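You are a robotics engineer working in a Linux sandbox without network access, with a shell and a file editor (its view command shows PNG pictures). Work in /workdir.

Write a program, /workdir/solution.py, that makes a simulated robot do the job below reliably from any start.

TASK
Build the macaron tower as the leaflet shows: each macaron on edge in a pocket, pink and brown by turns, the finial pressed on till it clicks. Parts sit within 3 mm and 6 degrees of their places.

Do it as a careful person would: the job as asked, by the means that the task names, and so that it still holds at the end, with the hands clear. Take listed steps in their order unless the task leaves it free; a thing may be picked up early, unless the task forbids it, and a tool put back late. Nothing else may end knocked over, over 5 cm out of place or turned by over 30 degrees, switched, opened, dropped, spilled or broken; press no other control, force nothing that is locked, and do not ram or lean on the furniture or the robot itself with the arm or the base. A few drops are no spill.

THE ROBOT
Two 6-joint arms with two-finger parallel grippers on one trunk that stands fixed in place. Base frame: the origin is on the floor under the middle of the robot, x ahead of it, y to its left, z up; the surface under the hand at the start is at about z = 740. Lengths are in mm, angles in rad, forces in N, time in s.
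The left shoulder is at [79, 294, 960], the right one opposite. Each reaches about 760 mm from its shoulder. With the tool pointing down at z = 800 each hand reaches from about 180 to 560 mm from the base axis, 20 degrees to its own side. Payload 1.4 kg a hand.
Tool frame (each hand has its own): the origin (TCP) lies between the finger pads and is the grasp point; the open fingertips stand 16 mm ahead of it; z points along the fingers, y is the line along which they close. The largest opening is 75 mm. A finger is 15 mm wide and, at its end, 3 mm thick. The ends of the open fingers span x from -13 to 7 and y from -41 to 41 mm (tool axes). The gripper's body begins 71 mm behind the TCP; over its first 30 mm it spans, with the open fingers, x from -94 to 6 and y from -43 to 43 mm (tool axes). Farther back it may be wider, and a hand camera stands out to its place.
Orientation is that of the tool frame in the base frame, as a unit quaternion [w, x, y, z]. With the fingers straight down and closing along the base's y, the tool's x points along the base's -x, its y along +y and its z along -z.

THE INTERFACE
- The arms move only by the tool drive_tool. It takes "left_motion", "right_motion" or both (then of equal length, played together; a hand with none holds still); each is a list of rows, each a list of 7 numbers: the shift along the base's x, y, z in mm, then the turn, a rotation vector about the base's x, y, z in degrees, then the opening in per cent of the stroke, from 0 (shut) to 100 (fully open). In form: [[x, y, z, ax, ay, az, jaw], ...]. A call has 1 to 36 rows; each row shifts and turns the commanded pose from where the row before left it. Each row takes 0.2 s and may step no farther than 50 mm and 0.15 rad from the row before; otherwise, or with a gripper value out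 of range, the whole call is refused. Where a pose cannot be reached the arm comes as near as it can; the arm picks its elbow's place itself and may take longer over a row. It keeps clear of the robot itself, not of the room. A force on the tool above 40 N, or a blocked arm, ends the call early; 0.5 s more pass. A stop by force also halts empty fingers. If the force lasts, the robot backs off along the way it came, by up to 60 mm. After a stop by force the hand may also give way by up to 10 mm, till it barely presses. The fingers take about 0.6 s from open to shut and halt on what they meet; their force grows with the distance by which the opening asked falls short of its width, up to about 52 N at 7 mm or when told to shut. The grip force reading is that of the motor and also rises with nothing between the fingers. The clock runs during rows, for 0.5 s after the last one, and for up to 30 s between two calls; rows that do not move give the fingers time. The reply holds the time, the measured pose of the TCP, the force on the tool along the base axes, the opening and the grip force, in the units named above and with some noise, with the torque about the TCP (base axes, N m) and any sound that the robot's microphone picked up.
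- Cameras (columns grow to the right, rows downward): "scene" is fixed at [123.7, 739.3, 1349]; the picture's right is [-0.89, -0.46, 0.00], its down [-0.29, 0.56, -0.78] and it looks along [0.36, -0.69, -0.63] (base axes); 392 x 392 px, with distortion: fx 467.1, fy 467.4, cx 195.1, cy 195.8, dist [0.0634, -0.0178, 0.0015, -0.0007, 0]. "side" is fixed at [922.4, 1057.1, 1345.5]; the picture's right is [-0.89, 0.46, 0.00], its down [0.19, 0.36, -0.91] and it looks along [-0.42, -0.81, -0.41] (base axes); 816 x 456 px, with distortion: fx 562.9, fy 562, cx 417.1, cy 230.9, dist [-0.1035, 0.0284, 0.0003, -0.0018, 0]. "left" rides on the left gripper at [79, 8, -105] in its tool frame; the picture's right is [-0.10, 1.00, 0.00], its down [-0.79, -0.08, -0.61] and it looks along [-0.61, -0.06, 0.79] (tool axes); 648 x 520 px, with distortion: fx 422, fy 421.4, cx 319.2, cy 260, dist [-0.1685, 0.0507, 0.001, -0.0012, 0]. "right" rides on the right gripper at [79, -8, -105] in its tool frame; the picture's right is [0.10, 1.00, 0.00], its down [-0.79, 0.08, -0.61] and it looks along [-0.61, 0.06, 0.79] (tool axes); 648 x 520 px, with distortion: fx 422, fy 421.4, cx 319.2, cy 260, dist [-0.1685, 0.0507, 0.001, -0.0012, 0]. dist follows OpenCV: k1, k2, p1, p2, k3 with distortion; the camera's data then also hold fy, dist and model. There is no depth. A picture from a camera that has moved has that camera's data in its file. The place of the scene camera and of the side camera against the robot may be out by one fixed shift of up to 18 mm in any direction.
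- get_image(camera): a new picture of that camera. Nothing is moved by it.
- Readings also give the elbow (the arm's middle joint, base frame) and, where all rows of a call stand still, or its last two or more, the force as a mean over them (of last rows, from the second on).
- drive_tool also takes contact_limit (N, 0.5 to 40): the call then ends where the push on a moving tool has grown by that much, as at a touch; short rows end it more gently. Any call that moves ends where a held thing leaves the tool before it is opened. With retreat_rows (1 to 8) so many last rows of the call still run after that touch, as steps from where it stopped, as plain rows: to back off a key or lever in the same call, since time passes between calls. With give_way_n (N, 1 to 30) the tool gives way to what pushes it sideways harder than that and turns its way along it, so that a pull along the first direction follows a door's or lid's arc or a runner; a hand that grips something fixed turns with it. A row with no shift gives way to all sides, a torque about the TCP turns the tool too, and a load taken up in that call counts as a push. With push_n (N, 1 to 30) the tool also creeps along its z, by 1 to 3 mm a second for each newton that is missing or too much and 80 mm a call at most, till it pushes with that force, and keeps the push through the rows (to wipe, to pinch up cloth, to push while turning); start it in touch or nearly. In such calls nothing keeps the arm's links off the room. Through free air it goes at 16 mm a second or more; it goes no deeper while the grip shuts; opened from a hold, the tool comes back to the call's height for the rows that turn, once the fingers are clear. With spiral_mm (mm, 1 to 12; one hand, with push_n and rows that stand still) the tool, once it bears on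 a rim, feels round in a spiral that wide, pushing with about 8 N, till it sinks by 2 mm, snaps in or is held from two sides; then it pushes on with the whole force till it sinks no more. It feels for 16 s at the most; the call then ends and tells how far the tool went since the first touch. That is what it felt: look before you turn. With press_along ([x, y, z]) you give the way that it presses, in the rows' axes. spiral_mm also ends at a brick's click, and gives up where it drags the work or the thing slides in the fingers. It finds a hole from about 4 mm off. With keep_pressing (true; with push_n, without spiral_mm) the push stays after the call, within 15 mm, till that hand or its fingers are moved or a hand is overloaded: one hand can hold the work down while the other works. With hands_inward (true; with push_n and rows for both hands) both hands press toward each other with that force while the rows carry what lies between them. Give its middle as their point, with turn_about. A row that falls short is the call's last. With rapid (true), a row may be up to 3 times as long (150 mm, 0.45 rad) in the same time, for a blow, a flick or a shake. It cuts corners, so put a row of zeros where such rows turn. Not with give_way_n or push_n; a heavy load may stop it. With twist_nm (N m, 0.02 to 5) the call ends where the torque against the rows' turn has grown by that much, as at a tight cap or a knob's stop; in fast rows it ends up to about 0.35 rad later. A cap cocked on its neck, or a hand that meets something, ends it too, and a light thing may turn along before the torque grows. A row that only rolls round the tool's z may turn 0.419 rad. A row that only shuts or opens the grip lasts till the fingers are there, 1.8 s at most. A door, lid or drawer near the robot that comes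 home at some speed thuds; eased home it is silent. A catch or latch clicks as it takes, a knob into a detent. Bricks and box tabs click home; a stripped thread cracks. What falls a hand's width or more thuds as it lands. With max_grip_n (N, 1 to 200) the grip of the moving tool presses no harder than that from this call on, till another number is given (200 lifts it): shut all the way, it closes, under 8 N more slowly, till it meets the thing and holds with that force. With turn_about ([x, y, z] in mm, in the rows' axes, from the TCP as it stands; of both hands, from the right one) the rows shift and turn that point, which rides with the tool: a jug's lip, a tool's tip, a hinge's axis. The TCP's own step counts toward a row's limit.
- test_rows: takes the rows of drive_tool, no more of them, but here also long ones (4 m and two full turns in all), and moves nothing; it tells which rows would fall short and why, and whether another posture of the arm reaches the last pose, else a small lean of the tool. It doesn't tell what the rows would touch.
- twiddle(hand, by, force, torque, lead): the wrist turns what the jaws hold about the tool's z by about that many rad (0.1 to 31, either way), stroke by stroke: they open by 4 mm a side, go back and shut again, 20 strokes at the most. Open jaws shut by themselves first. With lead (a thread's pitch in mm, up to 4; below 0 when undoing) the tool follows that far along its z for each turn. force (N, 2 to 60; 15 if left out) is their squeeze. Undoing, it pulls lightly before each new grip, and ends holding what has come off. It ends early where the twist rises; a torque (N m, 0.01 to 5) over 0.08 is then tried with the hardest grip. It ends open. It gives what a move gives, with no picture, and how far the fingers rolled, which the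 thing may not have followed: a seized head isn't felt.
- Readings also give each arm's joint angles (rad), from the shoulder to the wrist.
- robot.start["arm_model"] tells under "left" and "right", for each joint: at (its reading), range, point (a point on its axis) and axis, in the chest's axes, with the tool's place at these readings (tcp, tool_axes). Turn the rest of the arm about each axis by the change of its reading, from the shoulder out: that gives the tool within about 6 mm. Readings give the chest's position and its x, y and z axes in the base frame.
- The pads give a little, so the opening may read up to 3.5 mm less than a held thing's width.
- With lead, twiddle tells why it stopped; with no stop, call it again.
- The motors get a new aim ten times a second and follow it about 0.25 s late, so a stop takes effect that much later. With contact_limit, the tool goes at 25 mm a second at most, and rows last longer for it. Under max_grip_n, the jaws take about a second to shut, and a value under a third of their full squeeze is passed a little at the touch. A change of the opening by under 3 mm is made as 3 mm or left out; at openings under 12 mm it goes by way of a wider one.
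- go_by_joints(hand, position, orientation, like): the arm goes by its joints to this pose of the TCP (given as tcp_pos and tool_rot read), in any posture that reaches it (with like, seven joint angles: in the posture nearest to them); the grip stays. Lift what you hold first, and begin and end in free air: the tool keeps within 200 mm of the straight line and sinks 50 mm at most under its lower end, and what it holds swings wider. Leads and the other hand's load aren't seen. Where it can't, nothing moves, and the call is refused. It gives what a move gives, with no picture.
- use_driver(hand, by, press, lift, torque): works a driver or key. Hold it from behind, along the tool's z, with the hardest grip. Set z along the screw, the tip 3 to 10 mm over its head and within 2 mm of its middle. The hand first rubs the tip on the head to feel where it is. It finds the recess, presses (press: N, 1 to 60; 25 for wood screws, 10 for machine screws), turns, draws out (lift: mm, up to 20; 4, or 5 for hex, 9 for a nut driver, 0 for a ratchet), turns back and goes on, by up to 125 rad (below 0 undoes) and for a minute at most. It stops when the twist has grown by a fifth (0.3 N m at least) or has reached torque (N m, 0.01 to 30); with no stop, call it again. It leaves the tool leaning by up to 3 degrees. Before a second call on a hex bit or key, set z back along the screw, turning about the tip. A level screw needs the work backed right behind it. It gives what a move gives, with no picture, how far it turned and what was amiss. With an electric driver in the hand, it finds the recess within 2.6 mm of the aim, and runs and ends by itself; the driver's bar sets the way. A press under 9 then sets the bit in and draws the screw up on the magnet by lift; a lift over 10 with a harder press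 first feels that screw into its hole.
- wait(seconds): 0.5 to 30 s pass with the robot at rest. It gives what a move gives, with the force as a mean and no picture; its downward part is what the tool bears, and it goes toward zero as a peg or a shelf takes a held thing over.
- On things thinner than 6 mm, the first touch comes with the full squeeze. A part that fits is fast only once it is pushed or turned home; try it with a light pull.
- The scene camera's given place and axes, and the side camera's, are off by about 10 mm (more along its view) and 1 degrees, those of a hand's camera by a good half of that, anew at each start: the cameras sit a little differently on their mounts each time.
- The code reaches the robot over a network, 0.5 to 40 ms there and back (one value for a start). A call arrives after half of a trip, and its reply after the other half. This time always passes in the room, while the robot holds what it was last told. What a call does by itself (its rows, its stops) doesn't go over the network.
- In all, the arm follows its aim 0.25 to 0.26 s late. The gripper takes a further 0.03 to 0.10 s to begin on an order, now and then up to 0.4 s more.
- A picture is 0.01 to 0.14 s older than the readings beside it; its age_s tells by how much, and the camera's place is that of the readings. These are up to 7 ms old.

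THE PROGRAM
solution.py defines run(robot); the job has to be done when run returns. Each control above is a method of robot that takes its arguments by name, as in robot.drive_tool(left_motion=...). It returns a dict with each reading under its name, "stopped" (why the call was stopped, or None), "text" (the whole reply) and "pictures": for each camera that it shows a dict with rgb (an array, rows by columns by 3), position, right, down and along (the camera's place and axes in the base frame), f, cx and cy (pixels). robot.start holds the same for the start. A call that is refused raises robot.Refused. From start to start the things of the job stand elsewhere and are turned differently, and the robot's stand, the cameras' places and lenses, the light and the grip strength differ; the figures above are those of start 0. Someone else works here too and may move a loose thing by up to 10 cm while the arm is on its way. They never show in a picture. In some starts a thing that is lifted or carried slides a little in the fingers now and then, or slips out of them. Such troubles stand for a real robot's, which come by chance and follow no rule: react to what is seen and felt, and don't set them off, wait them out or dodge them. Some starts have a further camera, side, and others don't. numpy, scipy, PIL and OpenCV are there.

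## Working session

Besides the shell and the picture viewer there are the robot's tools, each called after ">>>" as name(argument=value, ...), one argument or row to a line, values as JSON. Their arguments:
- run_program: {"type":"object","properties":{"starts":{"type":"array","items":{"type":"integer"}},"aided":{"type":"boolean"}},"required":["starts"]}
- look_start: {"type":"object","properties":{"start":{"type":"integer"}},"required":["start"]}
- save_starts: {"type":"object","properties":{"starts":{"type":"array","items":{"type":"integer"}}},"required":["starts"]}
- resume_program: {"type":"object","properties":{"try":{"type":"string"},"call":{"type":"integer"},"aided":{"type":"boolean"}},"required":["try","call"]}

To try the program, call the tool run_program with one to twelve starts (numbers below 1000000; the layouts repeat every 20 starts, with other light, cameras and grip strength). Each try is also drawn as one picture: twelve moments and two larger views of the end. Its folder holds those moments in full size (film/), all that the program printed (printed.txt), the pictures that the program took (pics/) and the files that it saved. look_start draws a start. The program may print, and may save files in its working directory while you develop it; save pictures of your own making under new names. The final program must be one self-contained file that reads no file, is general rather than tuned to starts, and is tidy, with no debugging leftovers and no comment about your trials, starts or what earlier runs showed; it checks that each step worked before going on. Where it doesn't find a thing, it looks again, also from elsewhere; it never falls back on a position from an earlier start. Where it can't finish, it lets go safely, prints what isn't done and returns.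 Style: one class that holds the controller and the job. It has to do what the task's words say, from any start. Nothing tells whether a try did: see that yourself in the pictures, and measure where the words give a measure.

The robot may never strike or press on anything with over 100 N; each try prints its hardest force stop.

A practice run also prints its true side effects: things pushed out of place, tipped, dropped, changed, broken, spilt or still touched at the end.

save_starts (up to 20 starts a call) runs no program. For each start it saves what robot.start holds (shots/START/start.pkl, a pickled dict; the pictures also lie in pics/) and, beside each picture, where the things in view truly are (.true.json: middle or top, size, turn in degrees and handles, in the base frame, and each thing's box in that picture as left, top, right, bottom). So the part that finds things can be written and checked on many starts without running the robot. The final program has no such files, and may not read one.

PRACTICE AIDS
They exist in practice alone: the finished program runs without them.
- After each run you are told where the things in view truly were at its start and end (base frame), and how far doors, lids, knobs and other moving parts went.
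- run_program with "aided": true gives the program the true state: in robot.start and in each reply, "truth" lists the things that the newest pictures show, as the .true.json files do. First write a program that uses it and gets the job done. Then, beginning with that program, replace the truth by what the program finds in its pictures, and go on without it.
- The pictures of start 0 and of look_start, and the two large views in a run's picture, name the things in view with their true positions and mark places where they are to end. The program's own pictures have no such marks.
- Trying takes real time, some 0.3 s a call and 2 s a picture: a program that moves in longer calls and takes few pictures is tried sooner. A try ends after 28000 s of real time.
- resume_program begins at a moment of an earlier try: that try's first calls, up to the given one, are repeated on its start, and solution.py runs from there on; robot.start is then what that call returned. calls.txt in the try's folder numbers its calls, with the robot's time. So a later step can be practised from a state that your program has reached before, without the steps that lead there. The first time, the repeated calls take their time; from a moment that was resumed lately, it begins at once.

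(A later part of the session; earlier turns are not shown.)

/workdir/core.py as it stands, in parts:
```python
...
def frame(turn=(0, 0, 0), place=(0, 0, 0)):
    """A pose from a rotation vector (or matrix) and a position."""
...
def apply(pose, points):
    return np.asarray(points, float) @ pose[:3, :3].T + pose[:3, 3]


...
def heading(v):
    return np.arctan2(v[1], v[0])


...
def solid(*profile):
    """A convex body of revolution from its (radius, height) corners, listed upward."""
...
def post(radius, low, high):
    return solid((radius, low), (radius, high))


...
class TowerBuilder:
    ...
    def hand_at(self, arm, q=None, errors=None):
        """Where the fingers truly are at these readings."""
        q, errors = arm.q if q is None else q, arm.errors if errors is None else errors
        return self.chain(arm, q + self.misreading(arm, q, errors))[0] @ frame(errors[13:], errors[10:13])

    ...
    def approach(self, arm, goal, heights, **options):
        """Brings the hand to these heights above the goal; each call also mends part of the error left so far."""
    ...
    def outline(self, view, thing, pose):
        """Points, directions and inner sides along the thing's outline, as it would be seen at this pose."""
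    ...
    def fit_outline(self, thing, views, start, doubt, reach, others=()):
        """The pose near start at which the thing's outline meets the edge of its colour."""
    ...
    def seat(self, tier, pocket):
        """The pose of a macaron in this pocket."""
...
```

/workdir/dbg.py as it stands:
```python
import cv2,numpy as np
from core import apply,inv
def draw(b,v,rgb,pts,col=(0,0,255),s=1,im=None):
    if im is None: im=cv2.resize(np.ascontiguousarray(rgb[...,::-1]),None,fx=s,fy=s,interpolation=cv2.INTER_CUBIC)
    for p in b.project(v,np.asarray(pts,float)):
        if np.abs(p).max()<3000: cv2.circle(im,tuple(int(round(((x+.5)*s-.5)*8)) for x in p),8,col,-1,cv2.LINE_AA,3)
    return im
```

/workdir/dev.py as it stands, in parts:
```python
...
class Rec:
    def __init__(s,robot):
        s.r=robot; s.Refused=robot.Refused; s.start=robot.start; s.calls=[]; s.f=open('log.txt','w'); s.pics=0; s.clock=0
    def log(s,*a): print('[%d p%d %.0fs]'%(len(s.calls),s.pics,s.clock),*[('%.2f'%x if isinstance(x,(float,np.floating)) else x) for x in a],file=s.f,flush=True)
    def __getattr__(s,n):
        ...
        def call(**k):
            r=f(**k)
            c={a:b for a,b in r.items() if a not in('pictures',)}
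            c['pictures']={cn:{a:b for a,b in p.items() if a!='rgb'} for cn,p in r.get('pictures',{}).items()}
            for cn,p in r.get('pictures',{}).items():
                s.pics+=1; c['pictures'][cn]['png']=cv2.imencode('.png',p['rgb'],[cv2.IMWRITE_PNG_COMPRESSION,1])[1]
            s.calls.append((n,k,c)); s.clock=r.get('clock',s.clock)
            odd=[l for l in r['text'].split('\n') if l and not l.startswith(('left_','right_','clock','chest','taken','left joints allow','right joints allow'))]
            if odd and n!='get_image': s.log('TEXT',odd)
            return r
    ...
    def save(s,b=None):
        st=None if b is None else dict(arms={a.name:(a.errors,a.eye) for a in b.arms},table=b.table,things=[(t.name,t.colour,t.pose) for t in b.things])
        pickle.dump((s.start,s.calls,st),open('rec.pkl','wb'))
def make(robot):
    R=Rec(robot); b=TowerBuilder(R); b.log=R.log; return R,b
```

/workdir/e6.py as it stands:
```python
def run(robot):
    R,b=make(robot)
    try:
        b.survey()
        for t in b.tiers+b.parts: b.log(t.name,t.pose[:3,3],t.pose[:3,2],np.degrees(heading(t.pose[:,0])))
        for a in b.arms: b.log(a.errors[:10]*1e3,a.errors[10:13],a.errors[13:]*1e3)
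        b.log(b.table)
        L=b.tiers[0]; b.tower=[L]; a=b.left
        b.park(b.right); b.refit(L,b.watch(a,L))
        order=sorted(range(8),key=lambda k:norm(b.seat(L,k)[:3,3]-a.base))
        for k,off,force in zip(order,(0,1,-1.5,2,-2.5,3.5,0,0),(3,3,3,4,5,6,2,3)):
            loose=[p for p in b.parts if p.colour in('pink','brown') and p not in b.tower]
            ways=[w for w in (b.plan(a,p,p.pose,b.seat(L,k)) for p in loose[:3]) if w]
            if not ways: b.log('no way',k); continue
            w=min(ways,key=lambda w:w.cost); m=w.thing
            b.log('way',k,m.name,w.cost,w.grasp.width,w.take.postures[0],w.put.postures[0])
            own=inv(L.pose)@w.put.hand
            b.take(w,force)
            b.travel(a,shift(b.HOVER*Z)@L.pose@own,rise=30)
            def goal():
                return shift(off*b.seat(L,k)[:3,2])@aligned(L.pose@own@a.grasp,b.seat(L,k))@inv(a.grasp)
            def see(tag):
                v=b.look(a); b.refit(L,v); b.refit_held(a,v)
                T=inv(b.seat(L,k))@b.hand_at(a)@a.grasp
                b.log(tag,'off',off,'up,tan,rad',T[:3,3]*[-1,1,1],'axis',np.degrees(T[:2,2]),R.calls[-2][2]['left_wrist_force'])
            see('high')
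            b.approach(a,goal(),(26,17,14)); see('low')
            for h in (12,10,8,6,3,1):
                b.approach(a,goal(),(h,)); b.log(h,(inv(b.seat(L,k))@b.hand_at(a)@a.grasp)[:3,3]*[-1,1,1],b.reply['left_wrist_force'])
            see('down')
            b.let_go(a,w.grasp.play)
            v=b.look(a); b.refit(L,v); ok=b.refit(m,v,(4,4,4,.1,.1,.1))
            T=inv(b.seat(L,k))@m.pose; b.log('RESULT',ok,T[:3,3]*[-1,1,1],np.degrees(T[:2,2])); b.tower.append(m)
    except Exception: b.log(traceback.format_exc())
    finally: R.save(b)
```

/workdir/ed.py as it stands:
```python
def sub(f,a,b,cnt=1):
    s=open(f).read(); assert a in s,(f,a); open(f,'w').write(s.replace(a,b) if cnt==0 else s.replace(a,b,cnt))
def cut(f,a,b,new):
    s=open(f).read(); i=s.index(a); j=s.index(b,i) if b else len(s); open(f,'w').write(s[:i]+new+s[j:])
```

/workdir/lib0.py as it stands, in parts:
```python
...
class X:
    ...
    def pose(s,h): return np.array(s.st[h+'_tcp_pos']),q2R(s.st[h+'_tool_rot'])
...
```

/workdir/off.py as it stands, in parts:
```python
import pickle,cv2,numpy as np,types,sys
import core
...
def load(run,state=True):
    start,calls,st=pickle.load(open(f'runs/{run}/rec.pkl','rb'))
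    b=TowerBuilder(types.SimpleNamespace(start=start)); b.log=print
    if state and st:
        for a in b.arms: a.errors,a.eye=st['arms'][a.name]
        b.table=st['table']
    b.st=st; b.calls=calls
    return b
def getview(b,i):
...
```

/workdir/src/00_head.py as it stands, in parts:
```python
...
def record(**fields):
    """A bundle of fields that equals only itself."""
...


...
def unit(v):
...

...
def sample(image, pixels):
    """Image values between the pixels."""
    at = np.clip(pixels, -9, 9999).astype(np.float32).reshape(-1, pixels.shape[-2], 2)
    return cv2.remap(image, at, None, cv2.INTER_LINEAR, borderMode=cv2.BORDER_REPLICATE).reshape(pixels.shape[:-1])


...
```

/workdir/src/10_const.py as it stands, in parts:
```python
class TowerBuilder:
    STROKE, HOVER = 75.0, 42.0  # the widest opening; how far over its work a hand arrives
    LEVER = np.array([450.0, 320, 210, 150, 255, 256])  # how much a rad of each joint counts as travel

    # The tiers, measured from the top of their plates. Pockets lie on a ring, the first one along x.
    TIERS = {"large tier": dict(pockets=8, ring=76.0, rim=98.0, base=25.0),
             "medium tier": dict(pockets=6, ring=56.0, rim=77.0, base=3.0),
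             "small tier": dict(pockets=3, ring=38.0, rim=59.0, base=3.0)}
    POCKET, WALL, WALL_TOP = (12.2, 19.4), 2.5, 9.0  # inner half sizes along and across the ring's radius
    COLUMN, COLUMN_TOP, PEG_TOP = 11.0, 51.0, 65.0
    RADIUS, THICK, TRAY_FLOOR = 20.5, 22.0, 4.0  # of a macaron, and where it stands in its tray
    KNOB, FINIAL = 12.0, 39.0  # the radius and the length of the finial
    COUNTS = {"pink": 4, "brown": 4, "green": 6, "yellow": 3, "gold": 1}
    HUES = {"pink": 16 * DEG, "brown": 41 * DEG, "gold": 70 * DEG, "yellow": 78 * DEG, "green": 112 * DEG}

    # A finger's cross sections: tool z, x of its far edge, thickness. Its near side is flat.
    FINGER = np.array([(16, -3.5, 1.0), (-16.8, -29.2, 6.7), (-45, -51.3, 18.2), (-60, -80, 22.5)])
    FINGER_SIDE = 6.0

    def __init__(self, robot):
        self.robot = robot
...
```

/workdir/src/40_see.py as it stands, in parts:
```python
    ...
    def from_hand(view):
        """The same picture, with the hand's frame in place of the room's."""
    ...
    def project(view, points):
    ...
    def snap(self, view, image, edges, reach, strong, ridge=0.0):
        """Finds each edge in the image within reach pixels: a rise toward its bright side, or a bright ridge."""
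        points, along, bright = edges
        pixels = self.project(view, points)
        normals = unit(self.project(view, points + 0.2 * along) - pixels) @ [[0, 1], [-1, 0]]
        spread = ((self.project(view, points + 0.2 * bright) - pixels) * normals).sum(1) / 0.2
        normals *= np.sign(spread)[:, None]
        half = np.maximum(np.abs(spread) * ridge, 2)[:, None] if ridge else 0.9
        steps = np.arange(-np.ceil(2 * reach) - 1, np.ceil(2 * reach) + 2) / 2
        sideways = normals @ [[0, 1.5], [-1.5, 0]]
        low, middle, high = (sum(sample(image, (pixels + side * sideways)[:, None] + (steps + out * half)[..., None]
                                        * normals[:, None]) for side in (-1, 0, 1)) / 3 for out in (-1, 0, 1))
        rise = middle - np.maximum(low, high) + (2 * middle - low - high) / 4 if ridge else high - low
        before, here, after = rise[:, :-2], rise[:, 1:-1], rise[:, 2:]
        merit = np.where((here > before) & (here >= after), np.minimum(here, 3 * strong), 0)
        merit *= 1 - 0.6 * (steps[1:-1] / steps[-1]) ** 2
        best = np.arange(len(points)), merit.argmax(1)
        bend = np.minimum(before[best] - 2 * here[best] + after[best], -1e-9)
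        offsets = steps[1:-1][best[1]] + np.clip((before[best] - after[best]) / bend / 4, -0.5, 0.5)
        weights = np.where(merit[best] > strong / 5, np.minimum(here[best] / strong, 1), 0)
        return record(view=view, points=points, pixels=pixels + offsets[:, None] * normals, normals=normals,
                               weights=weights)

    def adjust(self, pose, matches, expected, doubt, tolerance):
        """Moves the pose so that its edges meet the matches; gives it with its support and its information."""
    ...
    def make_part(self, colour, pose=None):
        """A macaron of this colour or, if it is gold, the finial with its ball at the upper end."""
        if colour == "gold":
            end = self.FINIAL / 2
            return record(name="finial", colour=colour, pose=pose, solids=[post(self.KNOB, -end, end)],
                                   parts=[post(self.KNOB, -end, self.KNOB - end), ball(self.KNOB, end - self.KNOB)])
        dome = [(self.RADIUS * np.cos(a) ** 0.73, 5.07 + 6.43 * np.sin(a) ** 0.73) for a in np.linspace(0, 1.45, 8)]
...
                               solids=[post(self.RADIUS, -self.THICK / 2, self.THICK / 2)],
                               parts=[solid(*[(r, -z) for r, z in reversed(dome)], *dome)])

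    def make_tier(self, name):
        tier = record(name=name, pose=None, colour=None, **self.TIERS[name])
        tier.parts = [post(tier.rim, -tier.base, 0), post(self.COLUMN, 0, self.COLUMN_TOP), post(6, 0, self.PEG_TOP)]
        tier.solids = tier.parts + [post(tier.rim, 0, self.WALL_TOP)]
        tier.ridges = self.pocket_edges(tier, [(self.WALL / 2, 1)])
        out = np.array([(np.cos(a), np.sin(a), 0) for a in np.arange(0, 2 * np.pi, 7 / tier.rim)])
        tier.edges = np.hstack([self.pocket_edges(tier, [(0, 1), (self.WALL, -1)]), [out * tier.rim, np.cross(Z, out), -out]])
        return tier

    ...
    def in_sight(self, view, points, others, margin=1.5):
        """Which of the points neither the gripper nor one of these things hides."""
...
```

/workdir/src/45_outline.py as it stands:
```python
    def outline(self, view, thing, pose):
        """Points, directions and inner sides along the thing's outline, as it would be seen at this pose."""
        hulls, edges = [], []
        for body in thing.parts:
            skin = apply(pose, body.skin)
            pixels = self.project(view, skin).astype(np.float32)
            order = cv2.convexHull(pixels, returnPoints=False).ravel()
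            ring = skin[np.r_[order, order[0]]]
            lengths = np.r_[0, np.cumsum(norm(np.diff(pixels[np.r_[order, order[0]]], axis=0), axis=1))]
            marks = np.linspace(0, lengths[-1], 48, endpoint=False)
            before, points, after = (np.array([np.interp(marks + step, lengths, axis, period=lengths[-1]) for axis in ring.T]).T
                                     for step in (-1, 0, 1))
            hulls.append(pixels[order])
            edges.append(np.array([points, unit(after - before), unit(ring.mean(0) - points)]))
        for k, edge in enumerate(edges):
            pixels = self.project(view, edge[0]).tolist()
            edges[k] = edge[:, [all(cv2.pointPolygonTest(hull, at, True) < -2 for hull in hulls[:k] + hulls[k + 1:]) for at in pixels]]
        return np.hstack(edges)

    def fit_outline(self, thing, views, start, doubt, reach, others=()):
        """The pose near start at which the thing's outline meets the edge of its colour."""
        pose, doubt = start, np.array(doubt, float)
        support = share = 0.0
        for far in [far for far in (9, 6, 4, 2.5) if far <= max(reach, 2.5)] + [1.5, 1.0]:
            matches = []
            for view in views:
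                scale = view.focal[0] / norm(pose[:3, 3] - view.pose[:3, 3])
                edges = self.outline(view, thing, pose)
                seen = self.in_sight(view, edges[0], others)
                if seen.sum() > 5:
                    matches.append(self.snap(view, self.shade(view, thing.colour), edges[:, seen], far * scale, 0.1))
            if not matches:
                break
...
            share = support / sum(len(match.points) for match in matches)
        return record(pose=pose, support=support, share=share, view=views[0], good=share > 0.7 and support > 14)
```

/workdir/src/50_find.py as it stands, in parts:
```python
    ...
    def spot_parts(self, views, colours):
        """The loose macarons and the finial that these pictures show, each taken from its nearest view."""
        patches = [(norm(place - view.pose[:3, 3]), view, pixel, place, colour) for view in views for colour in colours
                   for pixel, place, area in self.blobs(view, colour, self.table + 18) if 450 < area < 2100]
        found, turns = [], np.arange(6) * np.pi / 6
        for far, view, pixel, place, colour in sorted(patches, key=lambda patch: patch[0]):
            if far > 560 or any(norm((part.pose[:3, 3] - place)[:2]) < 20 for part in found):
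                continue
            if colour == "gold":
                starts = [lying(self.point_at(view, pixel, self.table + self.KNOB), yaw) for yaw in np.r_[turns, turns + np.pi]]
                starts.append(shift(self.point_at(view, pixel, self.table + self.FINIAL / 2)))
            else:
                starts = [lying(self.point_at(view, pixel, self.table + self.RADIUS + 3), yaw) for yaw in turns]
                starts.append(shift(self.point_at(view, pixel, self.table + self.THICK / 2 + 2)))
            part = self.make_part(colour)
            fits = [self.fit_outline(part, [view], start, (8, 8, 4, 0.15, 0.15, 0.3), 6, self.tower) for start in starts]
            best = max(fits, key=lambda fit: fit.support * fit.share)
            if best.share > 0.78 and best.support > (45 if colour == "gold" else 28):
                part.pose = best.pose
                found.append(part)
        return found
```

```bash
cd /workdir && grep -v "joints allow a turn about the tool's z of: \[[^]]*\]\"\]$" runs/011_start18/log.txt | cut -c1-220 | sed -n '1,200p'
```

```text
[26 p12 44s] cal [1.18 1.2  1.77 2.05 1.95 1.08 1.02 2.76 2.11 2.56 2.04 2.33]
[30 p13 61s] right small tier 58 1.00 [ 2.89 -3.37 -3.08 -0.    0.02 -0.01]
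[32 p14 64s] right small tier 52 0.98 [ 7.94 -1.17  1.09 -0.    0.02 -0.  ]
[34 p15 68s] right large tier 144 1.00 [-1.23  4.19  1.08 -0.01  0.   -0.  ]
[36 p16 73s] right large tier 140 0.98 [ 4.07 -5.06  1.82  0.01  0.02 -0.  ]
[38 p17 76s] right small tier 54 1.00 [ 3.09 -6.63 -0.4   0.    0.02 -0.01]
[42 p18 87s] left medium tier 122 0.98 [ 2.25  1.66 -0.86 -0.   -0.   -0.  ]
[44 p19 91s] left medium tier 111 1.00 [ 0.6   4.62  6.58  0.    0.01 -0.  ]
[46 p20 94s] left large tier 142 0.99 [ 2.91  0.67  6.63 -0.01  0.01 -0.01]
[48 p21 99s] left large tier 34 0.23 [ 3.43 -1.45  6.77 -0.05  0.01  0.01]
[50 p22 103s] left medium tier 118 1.00 [ 7.42 -1.03  5.34  0.01 -0.01 -0.  ]
[50 p22 103s] cal [1.38 1.45 2.17 2.22 2.38 1.53 2.73 2.43 4.64 2.09 4.13 2.75 3.8  4.77 2.56 1.54 2.48 2.1  1.5  3.1  1.14]
[50 p22 103s] large tier [313.37  30.48 766.21] [0. 0. 1.] -136.59
[50 p22 103s] medium tier [441.9  293.56 744.21] [0. 0. 1.] -4.66
[50 p22 103s] small tier [ 569.37 -204.73  744.21] [0. 0. 1.] 166.30
[50 p22 103s] brown macaron [294.69 267.28 766.71] [ 1.   -0.08 -0.01] 125.59
[50 p22 103s] finial [ 436.47 -291.3   747.37] [ 0.34  0.94 -0.01] 170.41
[50 p22 103s] brown macaron [287.35 200.72 763.51] [ 1.   -0.09 -0.01] 97.72
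[50 p22 103s] green macaron [ 274.44 -267.5   763.75] [ 0.99  0.12 -0.  ] -138.10
[50 p22 103s] yellow macaron [ 329.85 -260.84  763.51] [ 0.99  0.12 -0.01] 153.08
[50 p22 103s] pink macaron [237.58 272.42 768.93] [ 1.   -0.09 -0.01] 137.33
[50 p22 103s] green macaron [ 219.36 -274.31  764.42] [0.99 0.11 0.  ] -68.67
[50 p22 103s] green macaron [ 226.39 -338.72  764.66] [0.99 0.13 0.02] 31.13
[50 p22 103s] pink macaron [232.99 205.4  768.95] [ 1.   -0.09 -0.02] 152.96
[50 p22 103s] green macaron [ 211.15 -207.99  765.79] [ 0.99  0.13 -0.01] -121.81
[50 p22 103s] pink macaron [243.31 337.29 768.78] [ 1.   -0.08 -0.01] 136.59
[50 p22 103s] green macaron [ 282.37 -332.91  763.74] [0.99 0.12 0.01] -44.52
[50 p22 103s] green macaron [ 266.18 -200.88  766.55] [ 0.99  0.13 -0.01] 126.20
[50 p22 103s] yellow macaron [ 337.73 -326.1   763.55] [ 0.99  0.12 -0.02] 138.72
[50 p22 103s] brown macaron [299.83 332.9  765.71] [-1.    0.08 -0.01] 56.04
[50 p22 103s] pink macaron [249.36 402.73 767.16] [ 1.   -0.08 -0.02] -133.69
[50 p22 103s] yellow macaron [ 321.28 -194.    762.53] [ 0.99  0.12 -0.01] 104.76
[50 p22 103s] brown macaron [305.88 398.63 764.92] [ 1.   -0.07  0.01] 58.26
[50 p22 103s] [ 37.65  -9.13  13.31 -64.49 -17.25  52.99   1.1    1.27   8.96   5.24] [ 1.19 -0.52  0.7 ] [ 3.23 -6.76 -0.99]
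[50 p22 103s] [-43.85  -7.78  38.73  27.31  17.44  -3.44   1.63   0.81  16.68  13.44] [0.55 0.74 0.91] [-4.82 -9.33 -0.61]
[50 p22 103s] 741.21
[52 p23 113s] refit large tier 143 0.99 [ 0.89 -0.84  0.67 -0.15  0.44 -0.02]
[52 p23 113s] way 6 brown macaron 0.00 22.00 [-0.09  0.26  2.46  0.5   1.58  1.38] [0.63 0.37 2.18 0.67 1.58 1.37]
[54 p24 118s] refit brown macaron 44 0.92 [-0.89  0.81 -1.57 -0.01 -0.72 -0.42]
[59 p24 126s] took brown macaron [ 1.68 -0.29 -0.47 -0.31 -0.24  0.19] 21.20 5.60
[61 p25 130s] refit large tier 101 0.87 [-0.71  0.97  0.43 -0.13 -0.2   0.09]
[61 p25 130s] held brown macaron 19 0.83 [-2.51 -0.47  4.47  0.52 -0.24 -0.09] 21.20
[61 p25 130s] high off 0 up,tan,rad [39.26  0.71  0.92] axis [-0.16  0.69] [-2.5, 2.0, 0.7]
[65 p26 133s] refit large tier 78 0.89 [-0.34 -0.06  0.15 -0.11 -0.11 -0.07]
[65 p26 133s] held brown macaron 15 0.71 [ 0.43 -0.04 -0.38 -0.09  1.17  0.19] 21.20
[65 p26 133s] low off 0 up,tan,rad [14.47  0.01  0.39] axis [0.22 0.12] [-0.2, 0.7, 2.2]
[66 p26 134s] 12 [11.51 -0.   -0.79] [-0.5, -0.2, 2.4]
[67 p26 135s] 10 [ 9.02  0.32 -0.01] [1.4, -0.6, 0.7]
[68 p26 136s] 8 [8.73 0.24 0.2 ] [1.7, -0.8, 0.5]
[69 p26 137s] 6 [ 6.7   0.23 -0.96] [0.4, 0.2, 3.0]
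[70 p26 138s] 3 [ 2.63  0.49 -0.27] [-0.1, 0.8, 3.0]
[71 p26 139s] 1 [1.27 0.55 0.2 ] [0.1, 0.0, 2.5]
[72 p27 139s] refit large tier 61 0.81 [-0.91 -0.57  0.41 -0.12  0.08 -0.19]
[72 p27 139s] held brown macaron 18 0.80 [ 0.9  -0.04 -0.88 -0.25  1.35  0.49] 21.20
[72 p27 139s] down off 0 up,tan,rad [2.25 0.73 0.62] axis [0.23 0.35] [0.1, 0.0, 2.5]
[75 p28 142s] refit large tier 95 0.97 [ 0.99  1.1  -0.32  0.02  0.04  0.2 ]
[75 p28 142s] refit brown macaron 44 0.92 [ 3.73  2.68 -4.92 -1.97 -0.08 -2.66]
[75 p28 142s] RESULT True [-2.37 -2.66 -0.08] [-1.32  3.21]
[75 p28 142s] way 7 pink macaron 0.00 22.00 [-0.13  0.08  2.68  0.47  1.58  1.34] [ 1.02  0.55  1.89  0.78  1.59 -0.6 ]
[77 p29 146s] refit pink macaron 45 0.94 [ 0.26 -0.41 -2.9   0.   -0.84 -0.22]
[82 p29 153s] took pink macaron [ 0.02 -0.34 -0.76 -0.14  0.03 -0.44] 21.30 5.60
[84 p30 160s] refit large tier 92 0.88 [ 0.38 -3.16 -0.6   0.09  0.02 -0.19]
[84 p30 160s] held pink macaron 18 0.82 [-0.15 -0.22  1.11  0.44 -0.02 -0.02] 21.30
[84 p30 160s] high off 1 up,tan,rad [43.52  0.08  2.36] axis [-1.09  0.88] [-3.1, 4.9, 1.0]
[88 p31 164s] refit large tier 67 0.92 [-0.25  0.09  0.15 -0.04 -0.08  0.02]
[88 p31 164s] held pink macaron 17 0.77 [ 0.14 -0.01 -0.17  0.66 -0.51 -0.04] 21.30
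[88 p31 164s] low off 1 up,tan,rad [14.67  1.04  0.45] axis [-1.    0.05] [0.5, 0.3, 2.4]
[89 p31 165s] 12 [11.45 -0.96  0.66] [1.1, -0.6, 0.6]
[90 p31 166s] 10 [10.51 -0.73  0.54] [0.0, 0.3, 3.3]
[91 p31 167s] 8 [7.09 0.24 1.28] [0.3, 1.4, 2.5]
[92 p31 168s] 6 [ 5.79 -0.88  1.15] [0.5, -0.6, 2.3]
[93 p31 169s] 3 [ 2.71 -0.59  1.44] [1.3, -1.3, -0.1]
[94 p31 170s] 1 [1.06 0.34 1.02] [-2.2, 5.2, 1.1]
[95 p32 170s] refit large tier 53 0.90 [-0.34 -0.    0.18 -0.06  0.12 -0.09]
[95 p32 170s] held pink macaron 17 0.77 [-0.07  0.01 -0.02  0.45 -0.8   0.03] 21.30
[95 p32 170s] down off 1 up,tan,rad [0.82 1.71 0.56] axis [-0.33 -0.32] [-2.2, 5.2, 1.1]
[98 p33 172s] refit large tier 83 0.94 [ 0.1   0.36  0.32  0.06 -0.08  0.06]
[98 p33 172s] refit pink macaron 44 0.92 [ 0.58  0.62 -0.33  0.11  0.11  0.13]
[98 p33 172s] RESULT True [0.28 1.33 0.06] [-0.52 -0.25]
[98 p33 172s] way 5 pink macaron 0.00 22.00 [-0.45  0.15  2.59  0.48  1.59  1.02] [0.54 0.55 1.89 0.77 1.58 0.49]
[100 p34 179s] refit pink macaron 46 0.96 [ 0.57  0.92 -2.35 -0.03 -0.56 -0.23]
[105 p34 186s] took pink macaron [0.07 0.14 0.58 0.07 0.01 0.16] 21.30 5.50
[107 p35 191s] refit large tier 81 0.82 [-0.14  1.56 -0.91  0.03 -0.    0.01]
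[107 p35 191s] held pink macaron 19 0.79 [-0.98 -0.28  3.43  0.68  0.74 -0.73] 21.30
[107 p35 191s] high off -1.50 up,tan,rad [39.34 -2.12 -2.67] axis [-1.05 -1.59] [-0.8, 0.5, 1.6]
[111 p36 195s] refit large tier 63 0.82 [ 0.29  0.56 -0.2  -0.01 -0.08 -0.09]
[111 p36 195s] held pink macaron 20 0.83 [-0.15 -0.08  0.6  -0.34  0.89 -0.09] 21.30
[111 p36 195s] low off -1.50 up,tan,rad [14.42 -0.98 -2.79] axis [-0.01 -0.21] [-0.5, -0.3, 3.2]
[112 p36 196s] 12 [11.97  0.2  -2.07] [0.6, -1.4, 2.1]
[113 p36 197s] 10 [10.03  1.04 -1.94] [-3.2, 0.8, 1.0]
[114 p36 198s] 8 [ 6.85  1.29 -1.79] [-4.5, 2.4, 0.7]
[115 p36 199s] 6 [ 6.28  0.34 -1.27] [-4.2, 1.6, 2.0]
[116 p36 200s] 3 [ 4.37 -1.23 -2.2 ] [0.5, 0.5, 2.2]
[117 p36 201s] 1 [ 0.89 -0.33 -2.09] [0.3, 0.0, 3.5]
[118 p37 201s] refit large tier 48 0.79 [-0.67 -0.68  0.53  0.14 -0.03 -0.05]
[118 p37 201s] held pink macaron 19 0.79 [ 0.44  0.13 -0.83  0.37  0.55 -0.21] 21.30
[118 p37 201s] down off -1.50 up,tan,rad [ 1.4  -0.73 -1.18] axis [-0.3   0.09] [0.3, 0.0, 3.5]
[121 p38 204s] refit large tier 81 0.94 [-0.22  0.35  0.16  0.09  0.05  0.07]
[121 p38 204s] refit pink macaron 45 0.94 [-1.99  0.73 -1.35 -0.48 -0.91  0.14]
[121 p38 204s] RESULT True [-0.23  0.98 -0.81] [-0.83  0.03]
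[121 p38 204s] way 0 brown macaron 0.00 22.00 [ 0.01  0.25  2.49  0.46  1.59 -1.66] [0.96 0.75 1.53 0.93 1.59 0.13]
[123 p39 209s] refit brown macaron 44 0.92 [-0.59 -0.25  0.36 -0.03  0.45  0.04]
[128 p39 216s] took brown macaron [-0.91 -0.16 -0.95 -0.   -0.33 -0.29] 21.30 4.80
[130 p40 222s] refit large tier 83 0.86 [ 2.1  -1.28 -0.42 -0.3   0.23  0.16]
[130 p40 222s] held brown macaron 16 0.73 [-1.53 -0.19  2.97 -0.21  0.51 -0.78] 21.30
[130 p40 222s] high off 2 up,tan,rad [38.8  -0.09  2.32] axis [0.38 0.38] [0.0, -0.4, 1.3]
[134 p41 226s] refit large tier 64 0.81 [ 0.35  0.57 -0.1   0.38 -0.12  0.27]
[134 p41 226s] held brown macaron 15 0.68 [ 0.12 -0.02 -0.08  0.1  -0.3  -0.1 ] 21.30
[134 p41 226s] Traceback (most recent call last):
  File "solution.py", line 974, in run
    b.approach(a,goal(),(26,17,14)); see('low')
                                     ~~~^^^^^^^
  File "solution.py", line 970, in see
    v=b.look(a); b.refit(L,v); b.refit_held(a,v)
                               ~~~~~~~~~~~~^^^^^
  File "solution.py", line 683, in refit_held
    raise RuntimeError(f"the {arm.held.name} isn't in the {arm.name} hand as it should be")
RuntimeError: the brown macaron isn't in the left hand as it should be
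```

```bash
cd /workdir && cat > lg.sh <<'EOF'
#!/bin/bash
grep -v "TEXT \[\"[a-z]* joints allow a turn about the tool's z of: \[[^]]*\]\"\]$" runs/$1/log.txt | cut -c1-${2:-200}
EOF
chmod +x lg.sh; cat > t11.py <<'EOF'
from off import *
from dbg import draw
b=load('011_start18');ims=[]
for i,col in ((53,'brown'),(64,'brown'),(71,'brown'),(74,'brown'),(87,'pink'),(133,'brown')):
    v=getview(b,i);m=b.make_part(col);h=b.from_hand(v)
    im=cv2.resize(v.rgb[...,::-1]*1,None,fx=1,fy=1)
    if i in (64,71,87,133):
        f=b.fit_outline(m,[h],frame(np.pi/2*X,(-1,0,10)),(6,.7,6,.03,.1,.03),9);e=b.outline(h,m,f.pose)[0];print(f.pose[:3,3])
        s=b.in_sight(h,e,[]);im=draw(b,h,v.rgb,e[s],(0,255,0),1);im=draw(b,h,v.rgb,e[~s],(0,0,255),1,im)
    for c in cv2.findContours((v.free<.5).astype(np.uint8),cv2.RETR_LIST,cv2.CHAIN_APPROX_SIMPLE)[0]: cv2.polylines(im,[c],True,(0,255,255),1)
    ims.append(im[:440,60:600])
cv2.imwrite('v/a.png',np.vstack([np.hstack(ims[:3]),np.hstack(ims[3:])]))
EOF
python3 t11.py
```

```text
[-3.06 -0.32 13.16]
[-2.3  -0.4  12.59]
[-1.41 -0.2  10.24]
[-2.07 -0.25 11.71]
```

View /workdir/v/a.png

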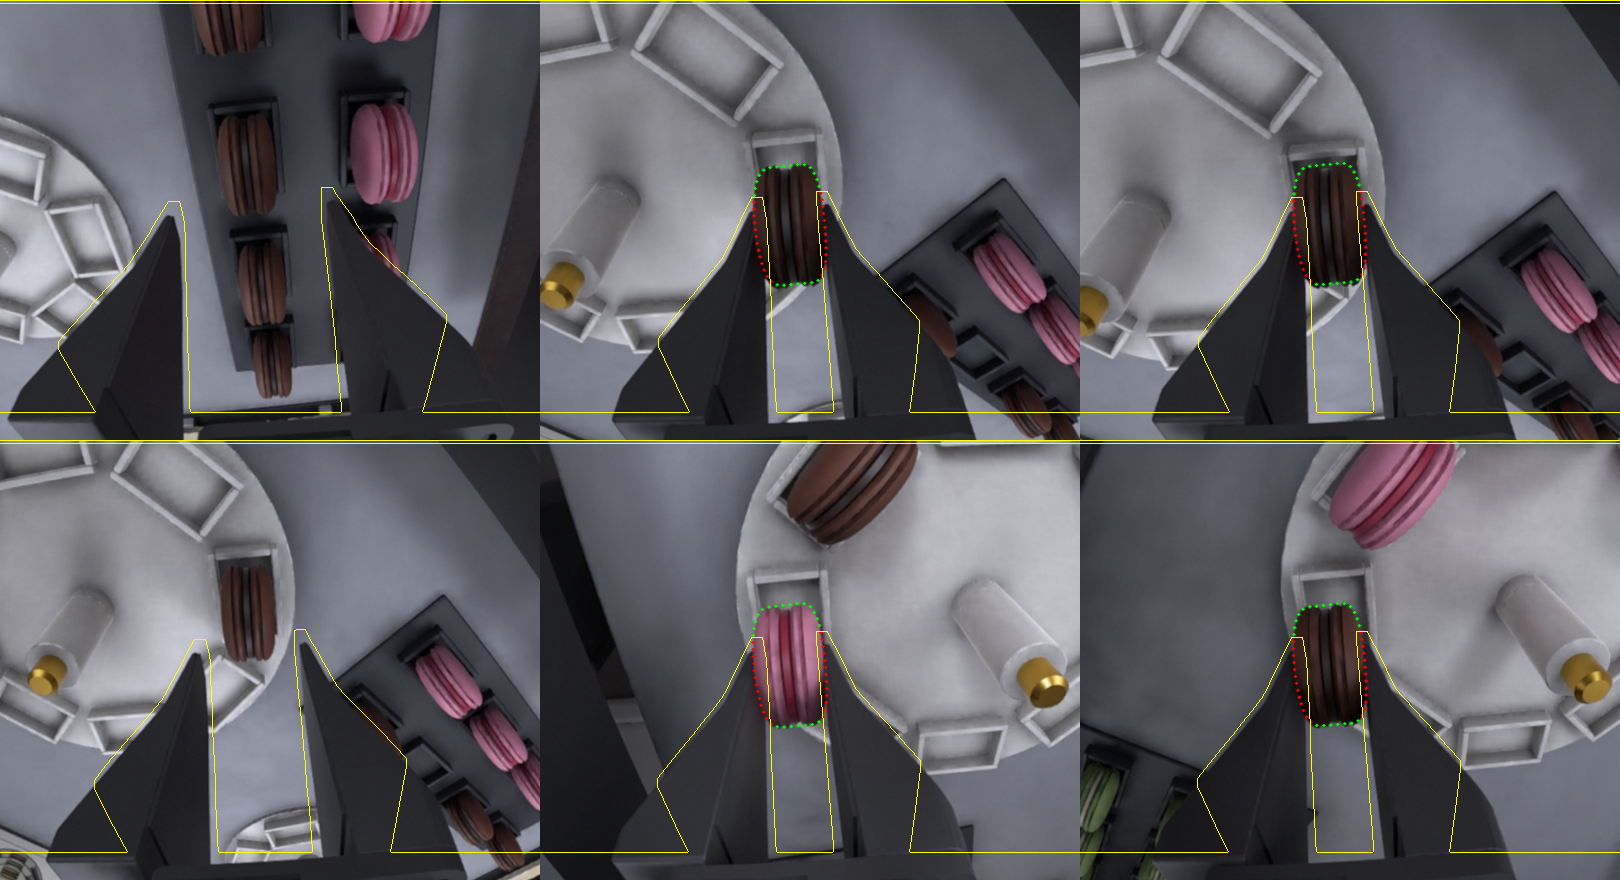

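```bash
cd /workdir && python3 - <<'EOF'
from ed import *
sub('src/00_head.py','''    return cv2.remap(image, at, None, cv2.INTER_LINEAR, borderMode=cv2.BORDER_REPLICATE).reshape(pixels.shape[:-1])
''','''    values = cv2.remap(image, at, None, cv2.INTER_LINEAR, borderMode=cv2.BORDER_REPLICATE)
    return values.reshape(pixels.shape[:-1] + image.shape[2:])
''')
sub('src/40_see.py','''        rise = middle - np.maximum''','''        if image.ndim == 3:
            contrast = unit(high[:, -3:].sum(1) - low[:, :3].sum(1))[:, None]
            low, high = (low * contrast).sum(2), (high * contrast).sum(2)
        rise = middle - np.maximum''')
cut('src/45_outline.py','    def fit_outline(',None,'''    def fit_outline(self, thing, views, start, doubt, reach, others=()):
        """The pose near start at which the thing's outline meets the edge of its colour, and then the sharp edge there."""
        pose, doubt = start, np.array(doubt, float)
        support = share = inside = 0.0
        stages = [(far, False) for far in (9, 6, 4, 2.5) if far <= max(reach, 2.5)] + [(1.2, True), (0.8, True)]
        for far, fine in stages:
            matches = []
            for view in views:
                scale, shade = view.focal[0] / norm(pose[:3, 3] - view.pose[:3, 3]), self.shade(view, thing.colour)
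                edges = self.outline(view, thing, pose)
                edges = edges[:, self.in_sight(view, edges[0], others)]
                if edges.shape[1] > 5:
                    image = np.dstack([view.tint, 0.6 * view.grey]) / 35 if fine else shade
                    matches.append(self.snap(view, image, edges, far * scale, 0.1))
                    inside = (sample(shade, self.project(view, edges[0] + 5 * edges[2])) > 0.3).mean()
            if not matches:
                break
            pose, support, _ = self.adjust(pose, matches, start, doubt, max(0.3 * far * scale, 0.7))
            share = support / sum(len(match.points) for match in matches)
        return record(pose=pose, support=support, share=share, view=views[0], inside=inside,
                      good=share > 0.65 and support > 12 and inside > 0.5)

''')
EOF
./mk.sh dev.py e6.py; cat > t12.py <<'EOF'
from off import *
from dbg import draw
b=load('011_start18');ims=[]
for i,col in ((60,'brown'),(64,'brown'),(71,'brown'),(83,'pink'),(87,'pink'),(94,'pink'),(106,'pink'),(110,'pink'),(117,'pink'),(129,'brown'),(133,'brown')):
    v=getview(b,i);m=b.make_part(col);h=b.from_hand(v)
    f=b.fit_outline(m,[h],frame(np.pi/2*X,(-1,0,10)),(6,.7,6,.03,.1,.03),9);print(i,col,f.pose[:3,3],f.pose[:3,2],round(f.support),round(f.share,2),round(f.inside,2))
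    if i in (64,87,133):
        im=draw(b,h,(255*(v.rgb/255)**.6).astype(np.uint8),b.outline(h,m,f.pose)[0],(0,255,0),4);ims.append(im[600:1200,1130:1480])
cv2.imwrite('v/a.png',np.hstack(ims))
b=load('010_start5');D={}
for i in (48,50,52,54,57,59,61,63,65,67):
    v=getview(b,i)
    for p in b.spot_parts([v],['pink','brown','green','yellow']):
        D.setdefault(p.colour,[]).append(p.pose[2,3]-b.table)
for c in D: print(c,len(D[c]),np.mean(D[c]).round(2),np.std(D[c]).round(2))
EOF
python3 t12.py
```

```text
60 brown [-2.68 -0.26 13.06] [-0.01 -1.   -0.  ] 15 0.68 0.95
64 brown [-1.98 -0.09 11.29] [-0.01 -1.   -0.01] 14 0.61 0.96
71 brown [-2.85 -0.21 13.37] [-0.03 -1.   -0.01] 14 0.61 0.96
83 pink [-1.64 -0.26 10.12] [ 0.   -1.   -0.01] 18 0.82 1.0
87 pink [-1.43 -0.27  9.82] [ 0.   -1.   -0.01] 18 0.86 1.0
94 pink [-1.59 -0.23 10.02] [-0.   -1.   -0.02] 17 0.77 1.0
106 pink [-1.07 -0.32 12.05] [ 0.   -1.   -0.02] 19 0.83 1.0
110 pink [-1.01 -0.3  12.07] [-0.   -1.   -0.01] 20 0.87 1.0
117 pink [-0.92 -0.29 11.94] [ 0.   -1.   -0.01] 19 0.83 1.0
129 brown [-1.58 -0.29 10.52] [ 0.01 -1.   -0.02] 19 0.83 1.0
133 brown [-2.24 -0.17 12.11] [-0.02 -1.   -0.01] 15 0.68 1.0
pink 10 25.63 0.54
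brown 12 24.73 0.7
green 11 24.67 0.59
yellow 7 23.88 0.77
```

View /workdir/v/a.png

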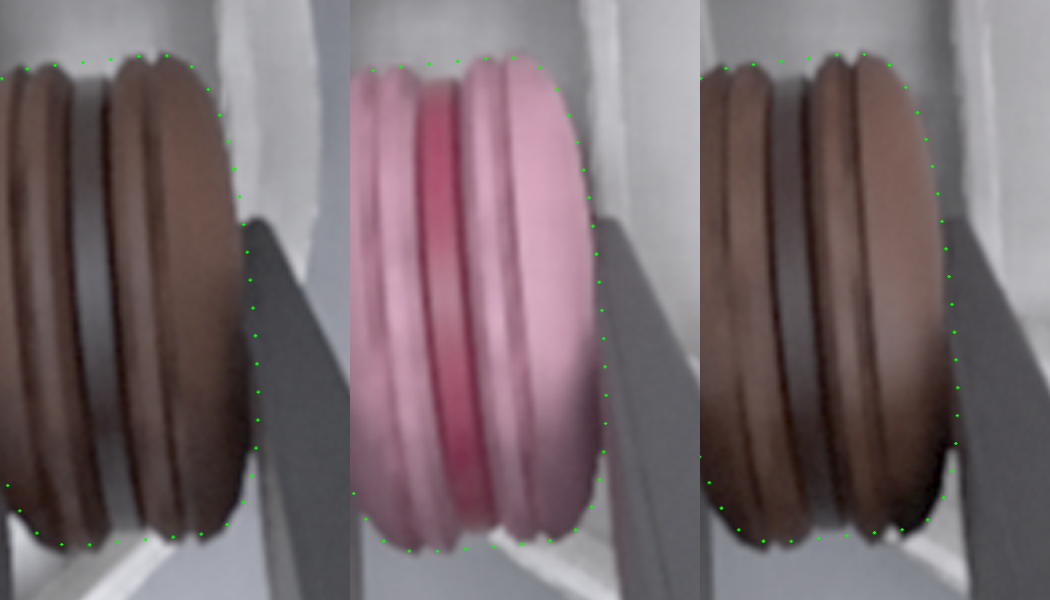

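```bash
cd /workdir && python3 - <<'EOF'
from ed import *
cut('src/45_outline.py','    def outline(','    def fit_outline(','''    def outline(self, view, thing, pose):
        """Points, directions and inner sides along the thing's outline, as it would be seen at this pose."""
        hulls, edges = [], []
        spacing = self.SPACING * view.focal[0] / norm(pose[:3, 3] - view.pose[:3, 3])
        for body in thing.parts:
            skin = apply(pose, body.skin)
            pixels = self.project(view, skin).astype(np.float32)
            order = cv2.convexHull(pixels, returnPoints=False).ravel()
            ring = np.r_[order, order[0]]
            lengths = np.r_[0, np.cumsum(norm(np.diff(pixels[ring], axis=0), axis=1))] + 1e-6 * np.arange(len(ring))
            marks = np.linspace(0, lengths[-1], int(min(lengths[-1] / spacing, 150)) + 3, endpoint=False)
            before, points, after = (np.array([np.interp((marks + step) % lengths[-1], lengths, axis) for axis in skin[ring].T]).T
                                     for step in (-1, 0, 1))
            hulls.append(pixels[order])
            edges.append(np.array([points, unit(after - before), unit(points.mean(0) - points)]))
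        for k, edge in enumerate(edges):
            pixels = self.project(view, edge[0]).tolist()
            edges[k] = edge[:, [all(cv2.pointPolygonTest(hull, at, True) < -1.5 for hull in hulls[:k] + hulls[k + 1:]) for at in pixels]]
        return np.hstack(edges)

''')
sub('src/10_const.py','''    COUNTS =''','''    SPACING = 1.2  # between the points at which an outline is looked for
    COUNTS =''')
EOF
./mk.sh dev.py e6.py; cat > t13.py <<'EOF'
from off import *
from dbg import draw
from scipy.optimize import minimize
def mac(z0,h,e,rf,rc,R=20.5):
    s=[(rf-1.3,2.0),(rf-.3,2.7),(rf,3.6)]+[(R*np.cos(a)**e,z0+h*np.sin(a)**e) for a in np.linspace(0,1.45,8)]
    return [solid(*s),solid(*[(r,-z) for r,z in s[::-1]]),post(rc,-2,2)]
items=[]
b=load('010_start5')
for i in (48,52,54,57,61,63,65):
    v=getview(b,i)
    for p in b.spot_parts([v],['pink','brown','green','yellow'])[:2]: items.append((b,v,p,p.pose,(8,8,8,.1,.1,.1)))
b=load('011_start18');n=len(items)
for i,col in ((60,'brown'),(64,'brown'),(71,'brown'),(83,'pink'),(87,'pink'),(94,'pink'),(106,'pink'),(110,'pink'),(129,'brown'),(133,'brown')):
    items.append((b,b.from_hand(getview(b,i)),b.make_part(col),frame(np.pi/2*X,(-1,0,10)),(6,.7,6,.03,.1,.03)))
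def cost(P,pr=0):
    out=[]
    for b,v,t,pose,d in items:
        t.parts=mac(*P)
        f=b.fit_outline(t,[v],pose,d,2)
        e=b.outline(v,t,f.pose); e=e[:,b.in_sight(v,e[0],[])]
        m=b.snap(v,np.dstack([v.tint,.6*v.grey])/35,e,2,.1); r=((b.project(v,m.points)-m.pixels)*m.normals).sum(1)
        out.append(np.mean(np.minimum(np.abs(r),1)))
        if pr: print(t.colour,f.pose[:3,3]-[0,0,b.table*(d[0]==8)],f.pose[:3,2],round(f.support),round(f.share,2),round(out[-1],2))
    return np.mean(out)
x0=np.array([5.8,5.7,.8,20.3,18.9])
r=minimize(cost,x0,method='Nelder-Mead',options=dict(maxfev=90,initial_simplex=[x0]+list(x0+np.eye(5)*[.5,.3,.1,-.3,.3])));print(r.x,r.fun,cost(x0));cost(r.x,1)
EOF
time python3 t13.py
```

```text
[ 5.21  6.07  0.75 20.53 19.23] 0.21275624686318803 0.3277468604211235
pink [246.11 231.57  26.54] [ 1.    0.03 -0.  ] 97 1.0 0.17
pink [244.09 297.21  26.43] [ 1.    0.03 -0.  ] 106 1.0 0.15
brown [301.28 233.77  25.06] [ 1.    0.03 -0.01] 95 1.0 0.18
pink [245.5  232.25  26.51] [1.   0.03 0.  ] 82 1.0 0.15
brown [304.12 169.11  26.06] [ 1.    0.04 -0.01] 78 0.98 0.21
pink [245.86 232.68  26.78] [1.   0.04 0.  ] 99 0.99 0.15
green [ 310.59 -373.79   25.19] [ 1.    0.01 -0.02] 96 1.0 0.17
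green [ 310.24 -307.92   24.55] [ 1.    0.01 -0.02] 104 1.0 0.17
green [ 366.89 -438.8    24.64] [ 1.    0.01 -0.02] 52 0.96 0.24
yellow [ 422.43 -438.34   24.53] [ 1.    0.01 -0.02] 99 1.0 0.15
yellow [ 420.74 -375.4    23.14] [1.   0.   0.02] 51 1.0 0.18
yellow [ 421.04 -440.81   24.5 ] [1.   0.01 0.01] 97 1.0 0.16
yellow [ 421.73 -305.63   24.04] [ 1.    0.01 -0.02] 97 0.98 0.2
yellow [ 422.23 -371.25   23.96] [ 1.    0.01 -0.01] 106 1.0 0.18
brown [-0.88 -0.18  9.08] [ 0.01 -1.    0.  ] 43 0.98 0.25
brown [-0.88 -0.15  9.03] [ 0. -1.  0.] 42 0.95 0.3
brown [-0.99 -0.23  9.29] [ 0.   -1.    0.01] 32 0.76 0.47
pink [-1.23 -0.17  9.52] [-0.01 -1.    0.01] 43 1.0 0.21
pink [-1.25 -0.18  9.6 ] [-0. -1.  0.] 43 1.0 0.22
pink [-1.08 -0.15  9.34] [-0. -1.  0.] 42 0.98 0.25
pink [-0.66 -0.25 11.4 ] [-0. -1. -0.] 47 1.0 0.24
pink [-0.63 -0.25 11.46] [-0.   -1.    0.01] 45 0.96 0.3
brown [-1.18 -0.22  9.8 ] [ 0. -1.  0.] 42 0.98 0.2
brown [-1.08 -0.25  9.67] [ 0.01 -1.   -0.  ] 42 0.95 0.22
real	1m3.965s
user	0m52.024s
sys	0m11.273s
```

```bash
cd /workdir && python3 - <<'EOF'
from ed import *
cut('src/40_see.py','        dome = [(self.RADIUS','    def make_tier(','''        shell = [(19.2, 2.0), (20.2, 2.7), (self.RADIUS, 3.6)]
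        shell += [(self.RADIUS * np.cos(a) ** 0.75, 5.2 + 6.07 * np.sin(a) ** 0.75) for a in np.linspace(0, 1.45, 8)]
        return record(name=colour + " macaron", colour=colour, pose=pose, home=None,
                      solids=[post(self.RADIUS, -self.THICK / 2, self.THICK / 2)],
                      parts=[solid(*shell), solid(*[(r, -z) for r, z in reversed(shell)]), post(19.2, -2, 2)])

''')
sub('src/45_outline.py','support > 12 and','support > 22 and')
sub('src/50_find.py','best.share > 0.78 and best.support > (45 if colour == "gold" else 28)','best.good and best.share > 0.8 and best.support > 60')
sub('src/10_const.py','base=25.0','base=26.0'); sub('src/10_const.py','base=3.0','base=4.0',0)
sub('dev.py','def make(robot):','''def check(b,tag):
    d={k:v for k,v in vars(b).items() if k not in('robot','log','reply') and not callable(v)}
    pickle.dump(d,open('ck_%s_%d.pkl'%(tag,len(b.robot.calls)+b.robot.base),'wb'))
def restore(robot,f):
    R=Rec(robot); b=TowerBuilder.__new__(TowerBuilder); vars(b).update(pickle.load(open('/workdir/runs/'+f,'rb'))); b.robot=R; b.log=R.log; b.reply=robot.start
    R.base=int(f.split('_')[-1][:-4]); return R,b
def make(robot):''')
sub('dev.py','s.pics=0;','s.pics=0; s.base=0;')
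sub('dev.py','''            if odd and n''','''            odd=[l for l in odd if 'joints allow' not in l]
            if odd and n''')
sub('dev.py',"things=[(t.name,t.colour,t.pose) for t in b.things])","things=[(t.name,t.colour,t.pose) for t in b.tiers+b.parts],full={k:v for k,v in vars(b).items() if k not in('robot','log','reply') and not callable(v)})")
cut('off.py','    b=TowerBuilder(','    b.st=st','''    if state and st and 'full' in st:
        b=TowerBuilder.__new__(TowerBuilder); vars(b).update(st['full']); b.robot=types.SimpleNamespace(start=start)
    else:
        b=TowerBuilder(types.SimpleNamespace(start=start))
        if state and st:
            for a in b.arms: a.errors,a.eye=st['arms'][a.name]
            b.table=st['table']
    b.log=print
''')
sub('e6.py','(0,1,-1.5,2,-2.5,3.5,0,0),(3,3,3,4,5,6,2,3)','(2,-2.5,3.2,-4,5,0,0,0),(2,1,3,3,3,6,9,20)')
sub('e6.py',"        L=b.tiers[0];","        check(b,'survey')\n        L=b.tiers[0];")
sub('e6.py',"        for t in b.tiers+b.parts: b.log(t.name,t.pose[:3,3],t.pose[:3,2],np.degrees(heading(t.pose[:,0])))\n","        b.log(len(b.parts),[t.pose[:3,3] for t in b.tiers])\n")
sub('e6.py',"b.approach(a,goal(),(h,)); b.log(h,(inv(b.seat(L,k))@b.hand_at(a)@a.grasp)[:3,3]*[-1,1,1],b.reply['left_wrist_force'])","b.approach(a,goal(),(h,)); tr.append((inv(b.seat(L,k))@b.hand_at(a)@a.grasp)[[0,2],3]*[-1,1])")
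sub('e6.py',"            for h in (12,","            tr=[]\n            for h in (12,")
sub('e6.py',"            see('down')","            b.log(*tr); see('down')")
sub('e6.py',"loose[:3]","loose")
EOF
./mk.sh dev.py e6.py
```

```text
(no output)
```

>>> run_program(
  starts=[14],
)

```text
start 14: the program ran to its end; ended at 78 s after 38 calls; force stops 0; side effects: none; picture: runs/012_start14/film.png
truly, at the start (base frame, mm): large tier middle [362.0, -7.0, 785.0], turned 84.0 degrees; pink macaron middle [234.0, 190.0, 765.0], turned -84.0 degrees; brown macaron middle [289.0, 196.0, 765.0], turned -84.0 degrees; pink macaron middle [227.0, 255.0, 765.0], turned -84.0 degrees; brown macaron middle [282.0, 261.0, 765.0], turned -84.0 degrees; pink macaron middle [220.0, 321.0, 765.0], turned -84.0 degrees; brown macaron middle [275.0, 327.0, 765.0], turned -84.0 degrees; pink macaron middle [212.0, 387.0, 765.0], turned -84.0 degrees; brown macaron middle [268.0, 393.0, 765.0], turned -84.0 degrees; medium tier middle [437.0, 223.0, 774.0], turned 96.0 degrees; green macaron middle [279.0, -306.0, 765.0], turned -92.0 degrees; green macaron middle [282.0, -241.0, 765.0], turned -92.0 degrees; green macaron middle [284.0, -175.0, 765.0], turned -92.0 degrees; green macaron middle [223.0, -304.0, 765.0], turned -92.0 degrees; green macaron middle [226.0, -239.0, 765.0], turned -92.0 degrees; green macaron middle [228.0, -173.0, 765.0], turned -92.0 degrees
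truly, at the end (base frame, mm): large tier middle [362.0, -7.0, 785.0], turned 84.0 degrees; pink macaron middle [234.0, 190.0, 765.0], turned -84.0 degrees; brown macaron middle [289.0, 196.0, 765.0], turned -84.0 degrees; pink macaron middle [227.0, 255.0, 765.0], turned -84.0 degrees; brown macaron middle [282.0, 261.0, 765.0], turned -84.0 degrees; pink macaron middle [220.0, 321.0, 765.0], turned -84.0 degrees; brown macaron middle [275.0, 327.0, 765.0], turned -84.0 degrees; pink macaron middle [212.0, 387.0, 765.0], turned -84.0 degrees; brown macaron middle [268.0, 393.0, 765.0], turned -84.0 degrees; medium tier middle [437.0, 223.0, 774.0], turned 96.0 degrees; green macaron middle [279.0, -306.0, 765.0], turned -92.0 degrees; green macaron middle [282.0, -241.0, 765.0], turned -92.0 degrees; green macaron middle [284.0, -175.0, 765.0], turned -92.0 degrees; green macaron middle [223.0, -304.0, 765.0], turned -92.0 degrees; green macaron middle [226.0, -239.0, 765.0], turned -92.0 degrees; green macaron middle [228.0, -173.0, 765.0], turned -92.0 degrees
```

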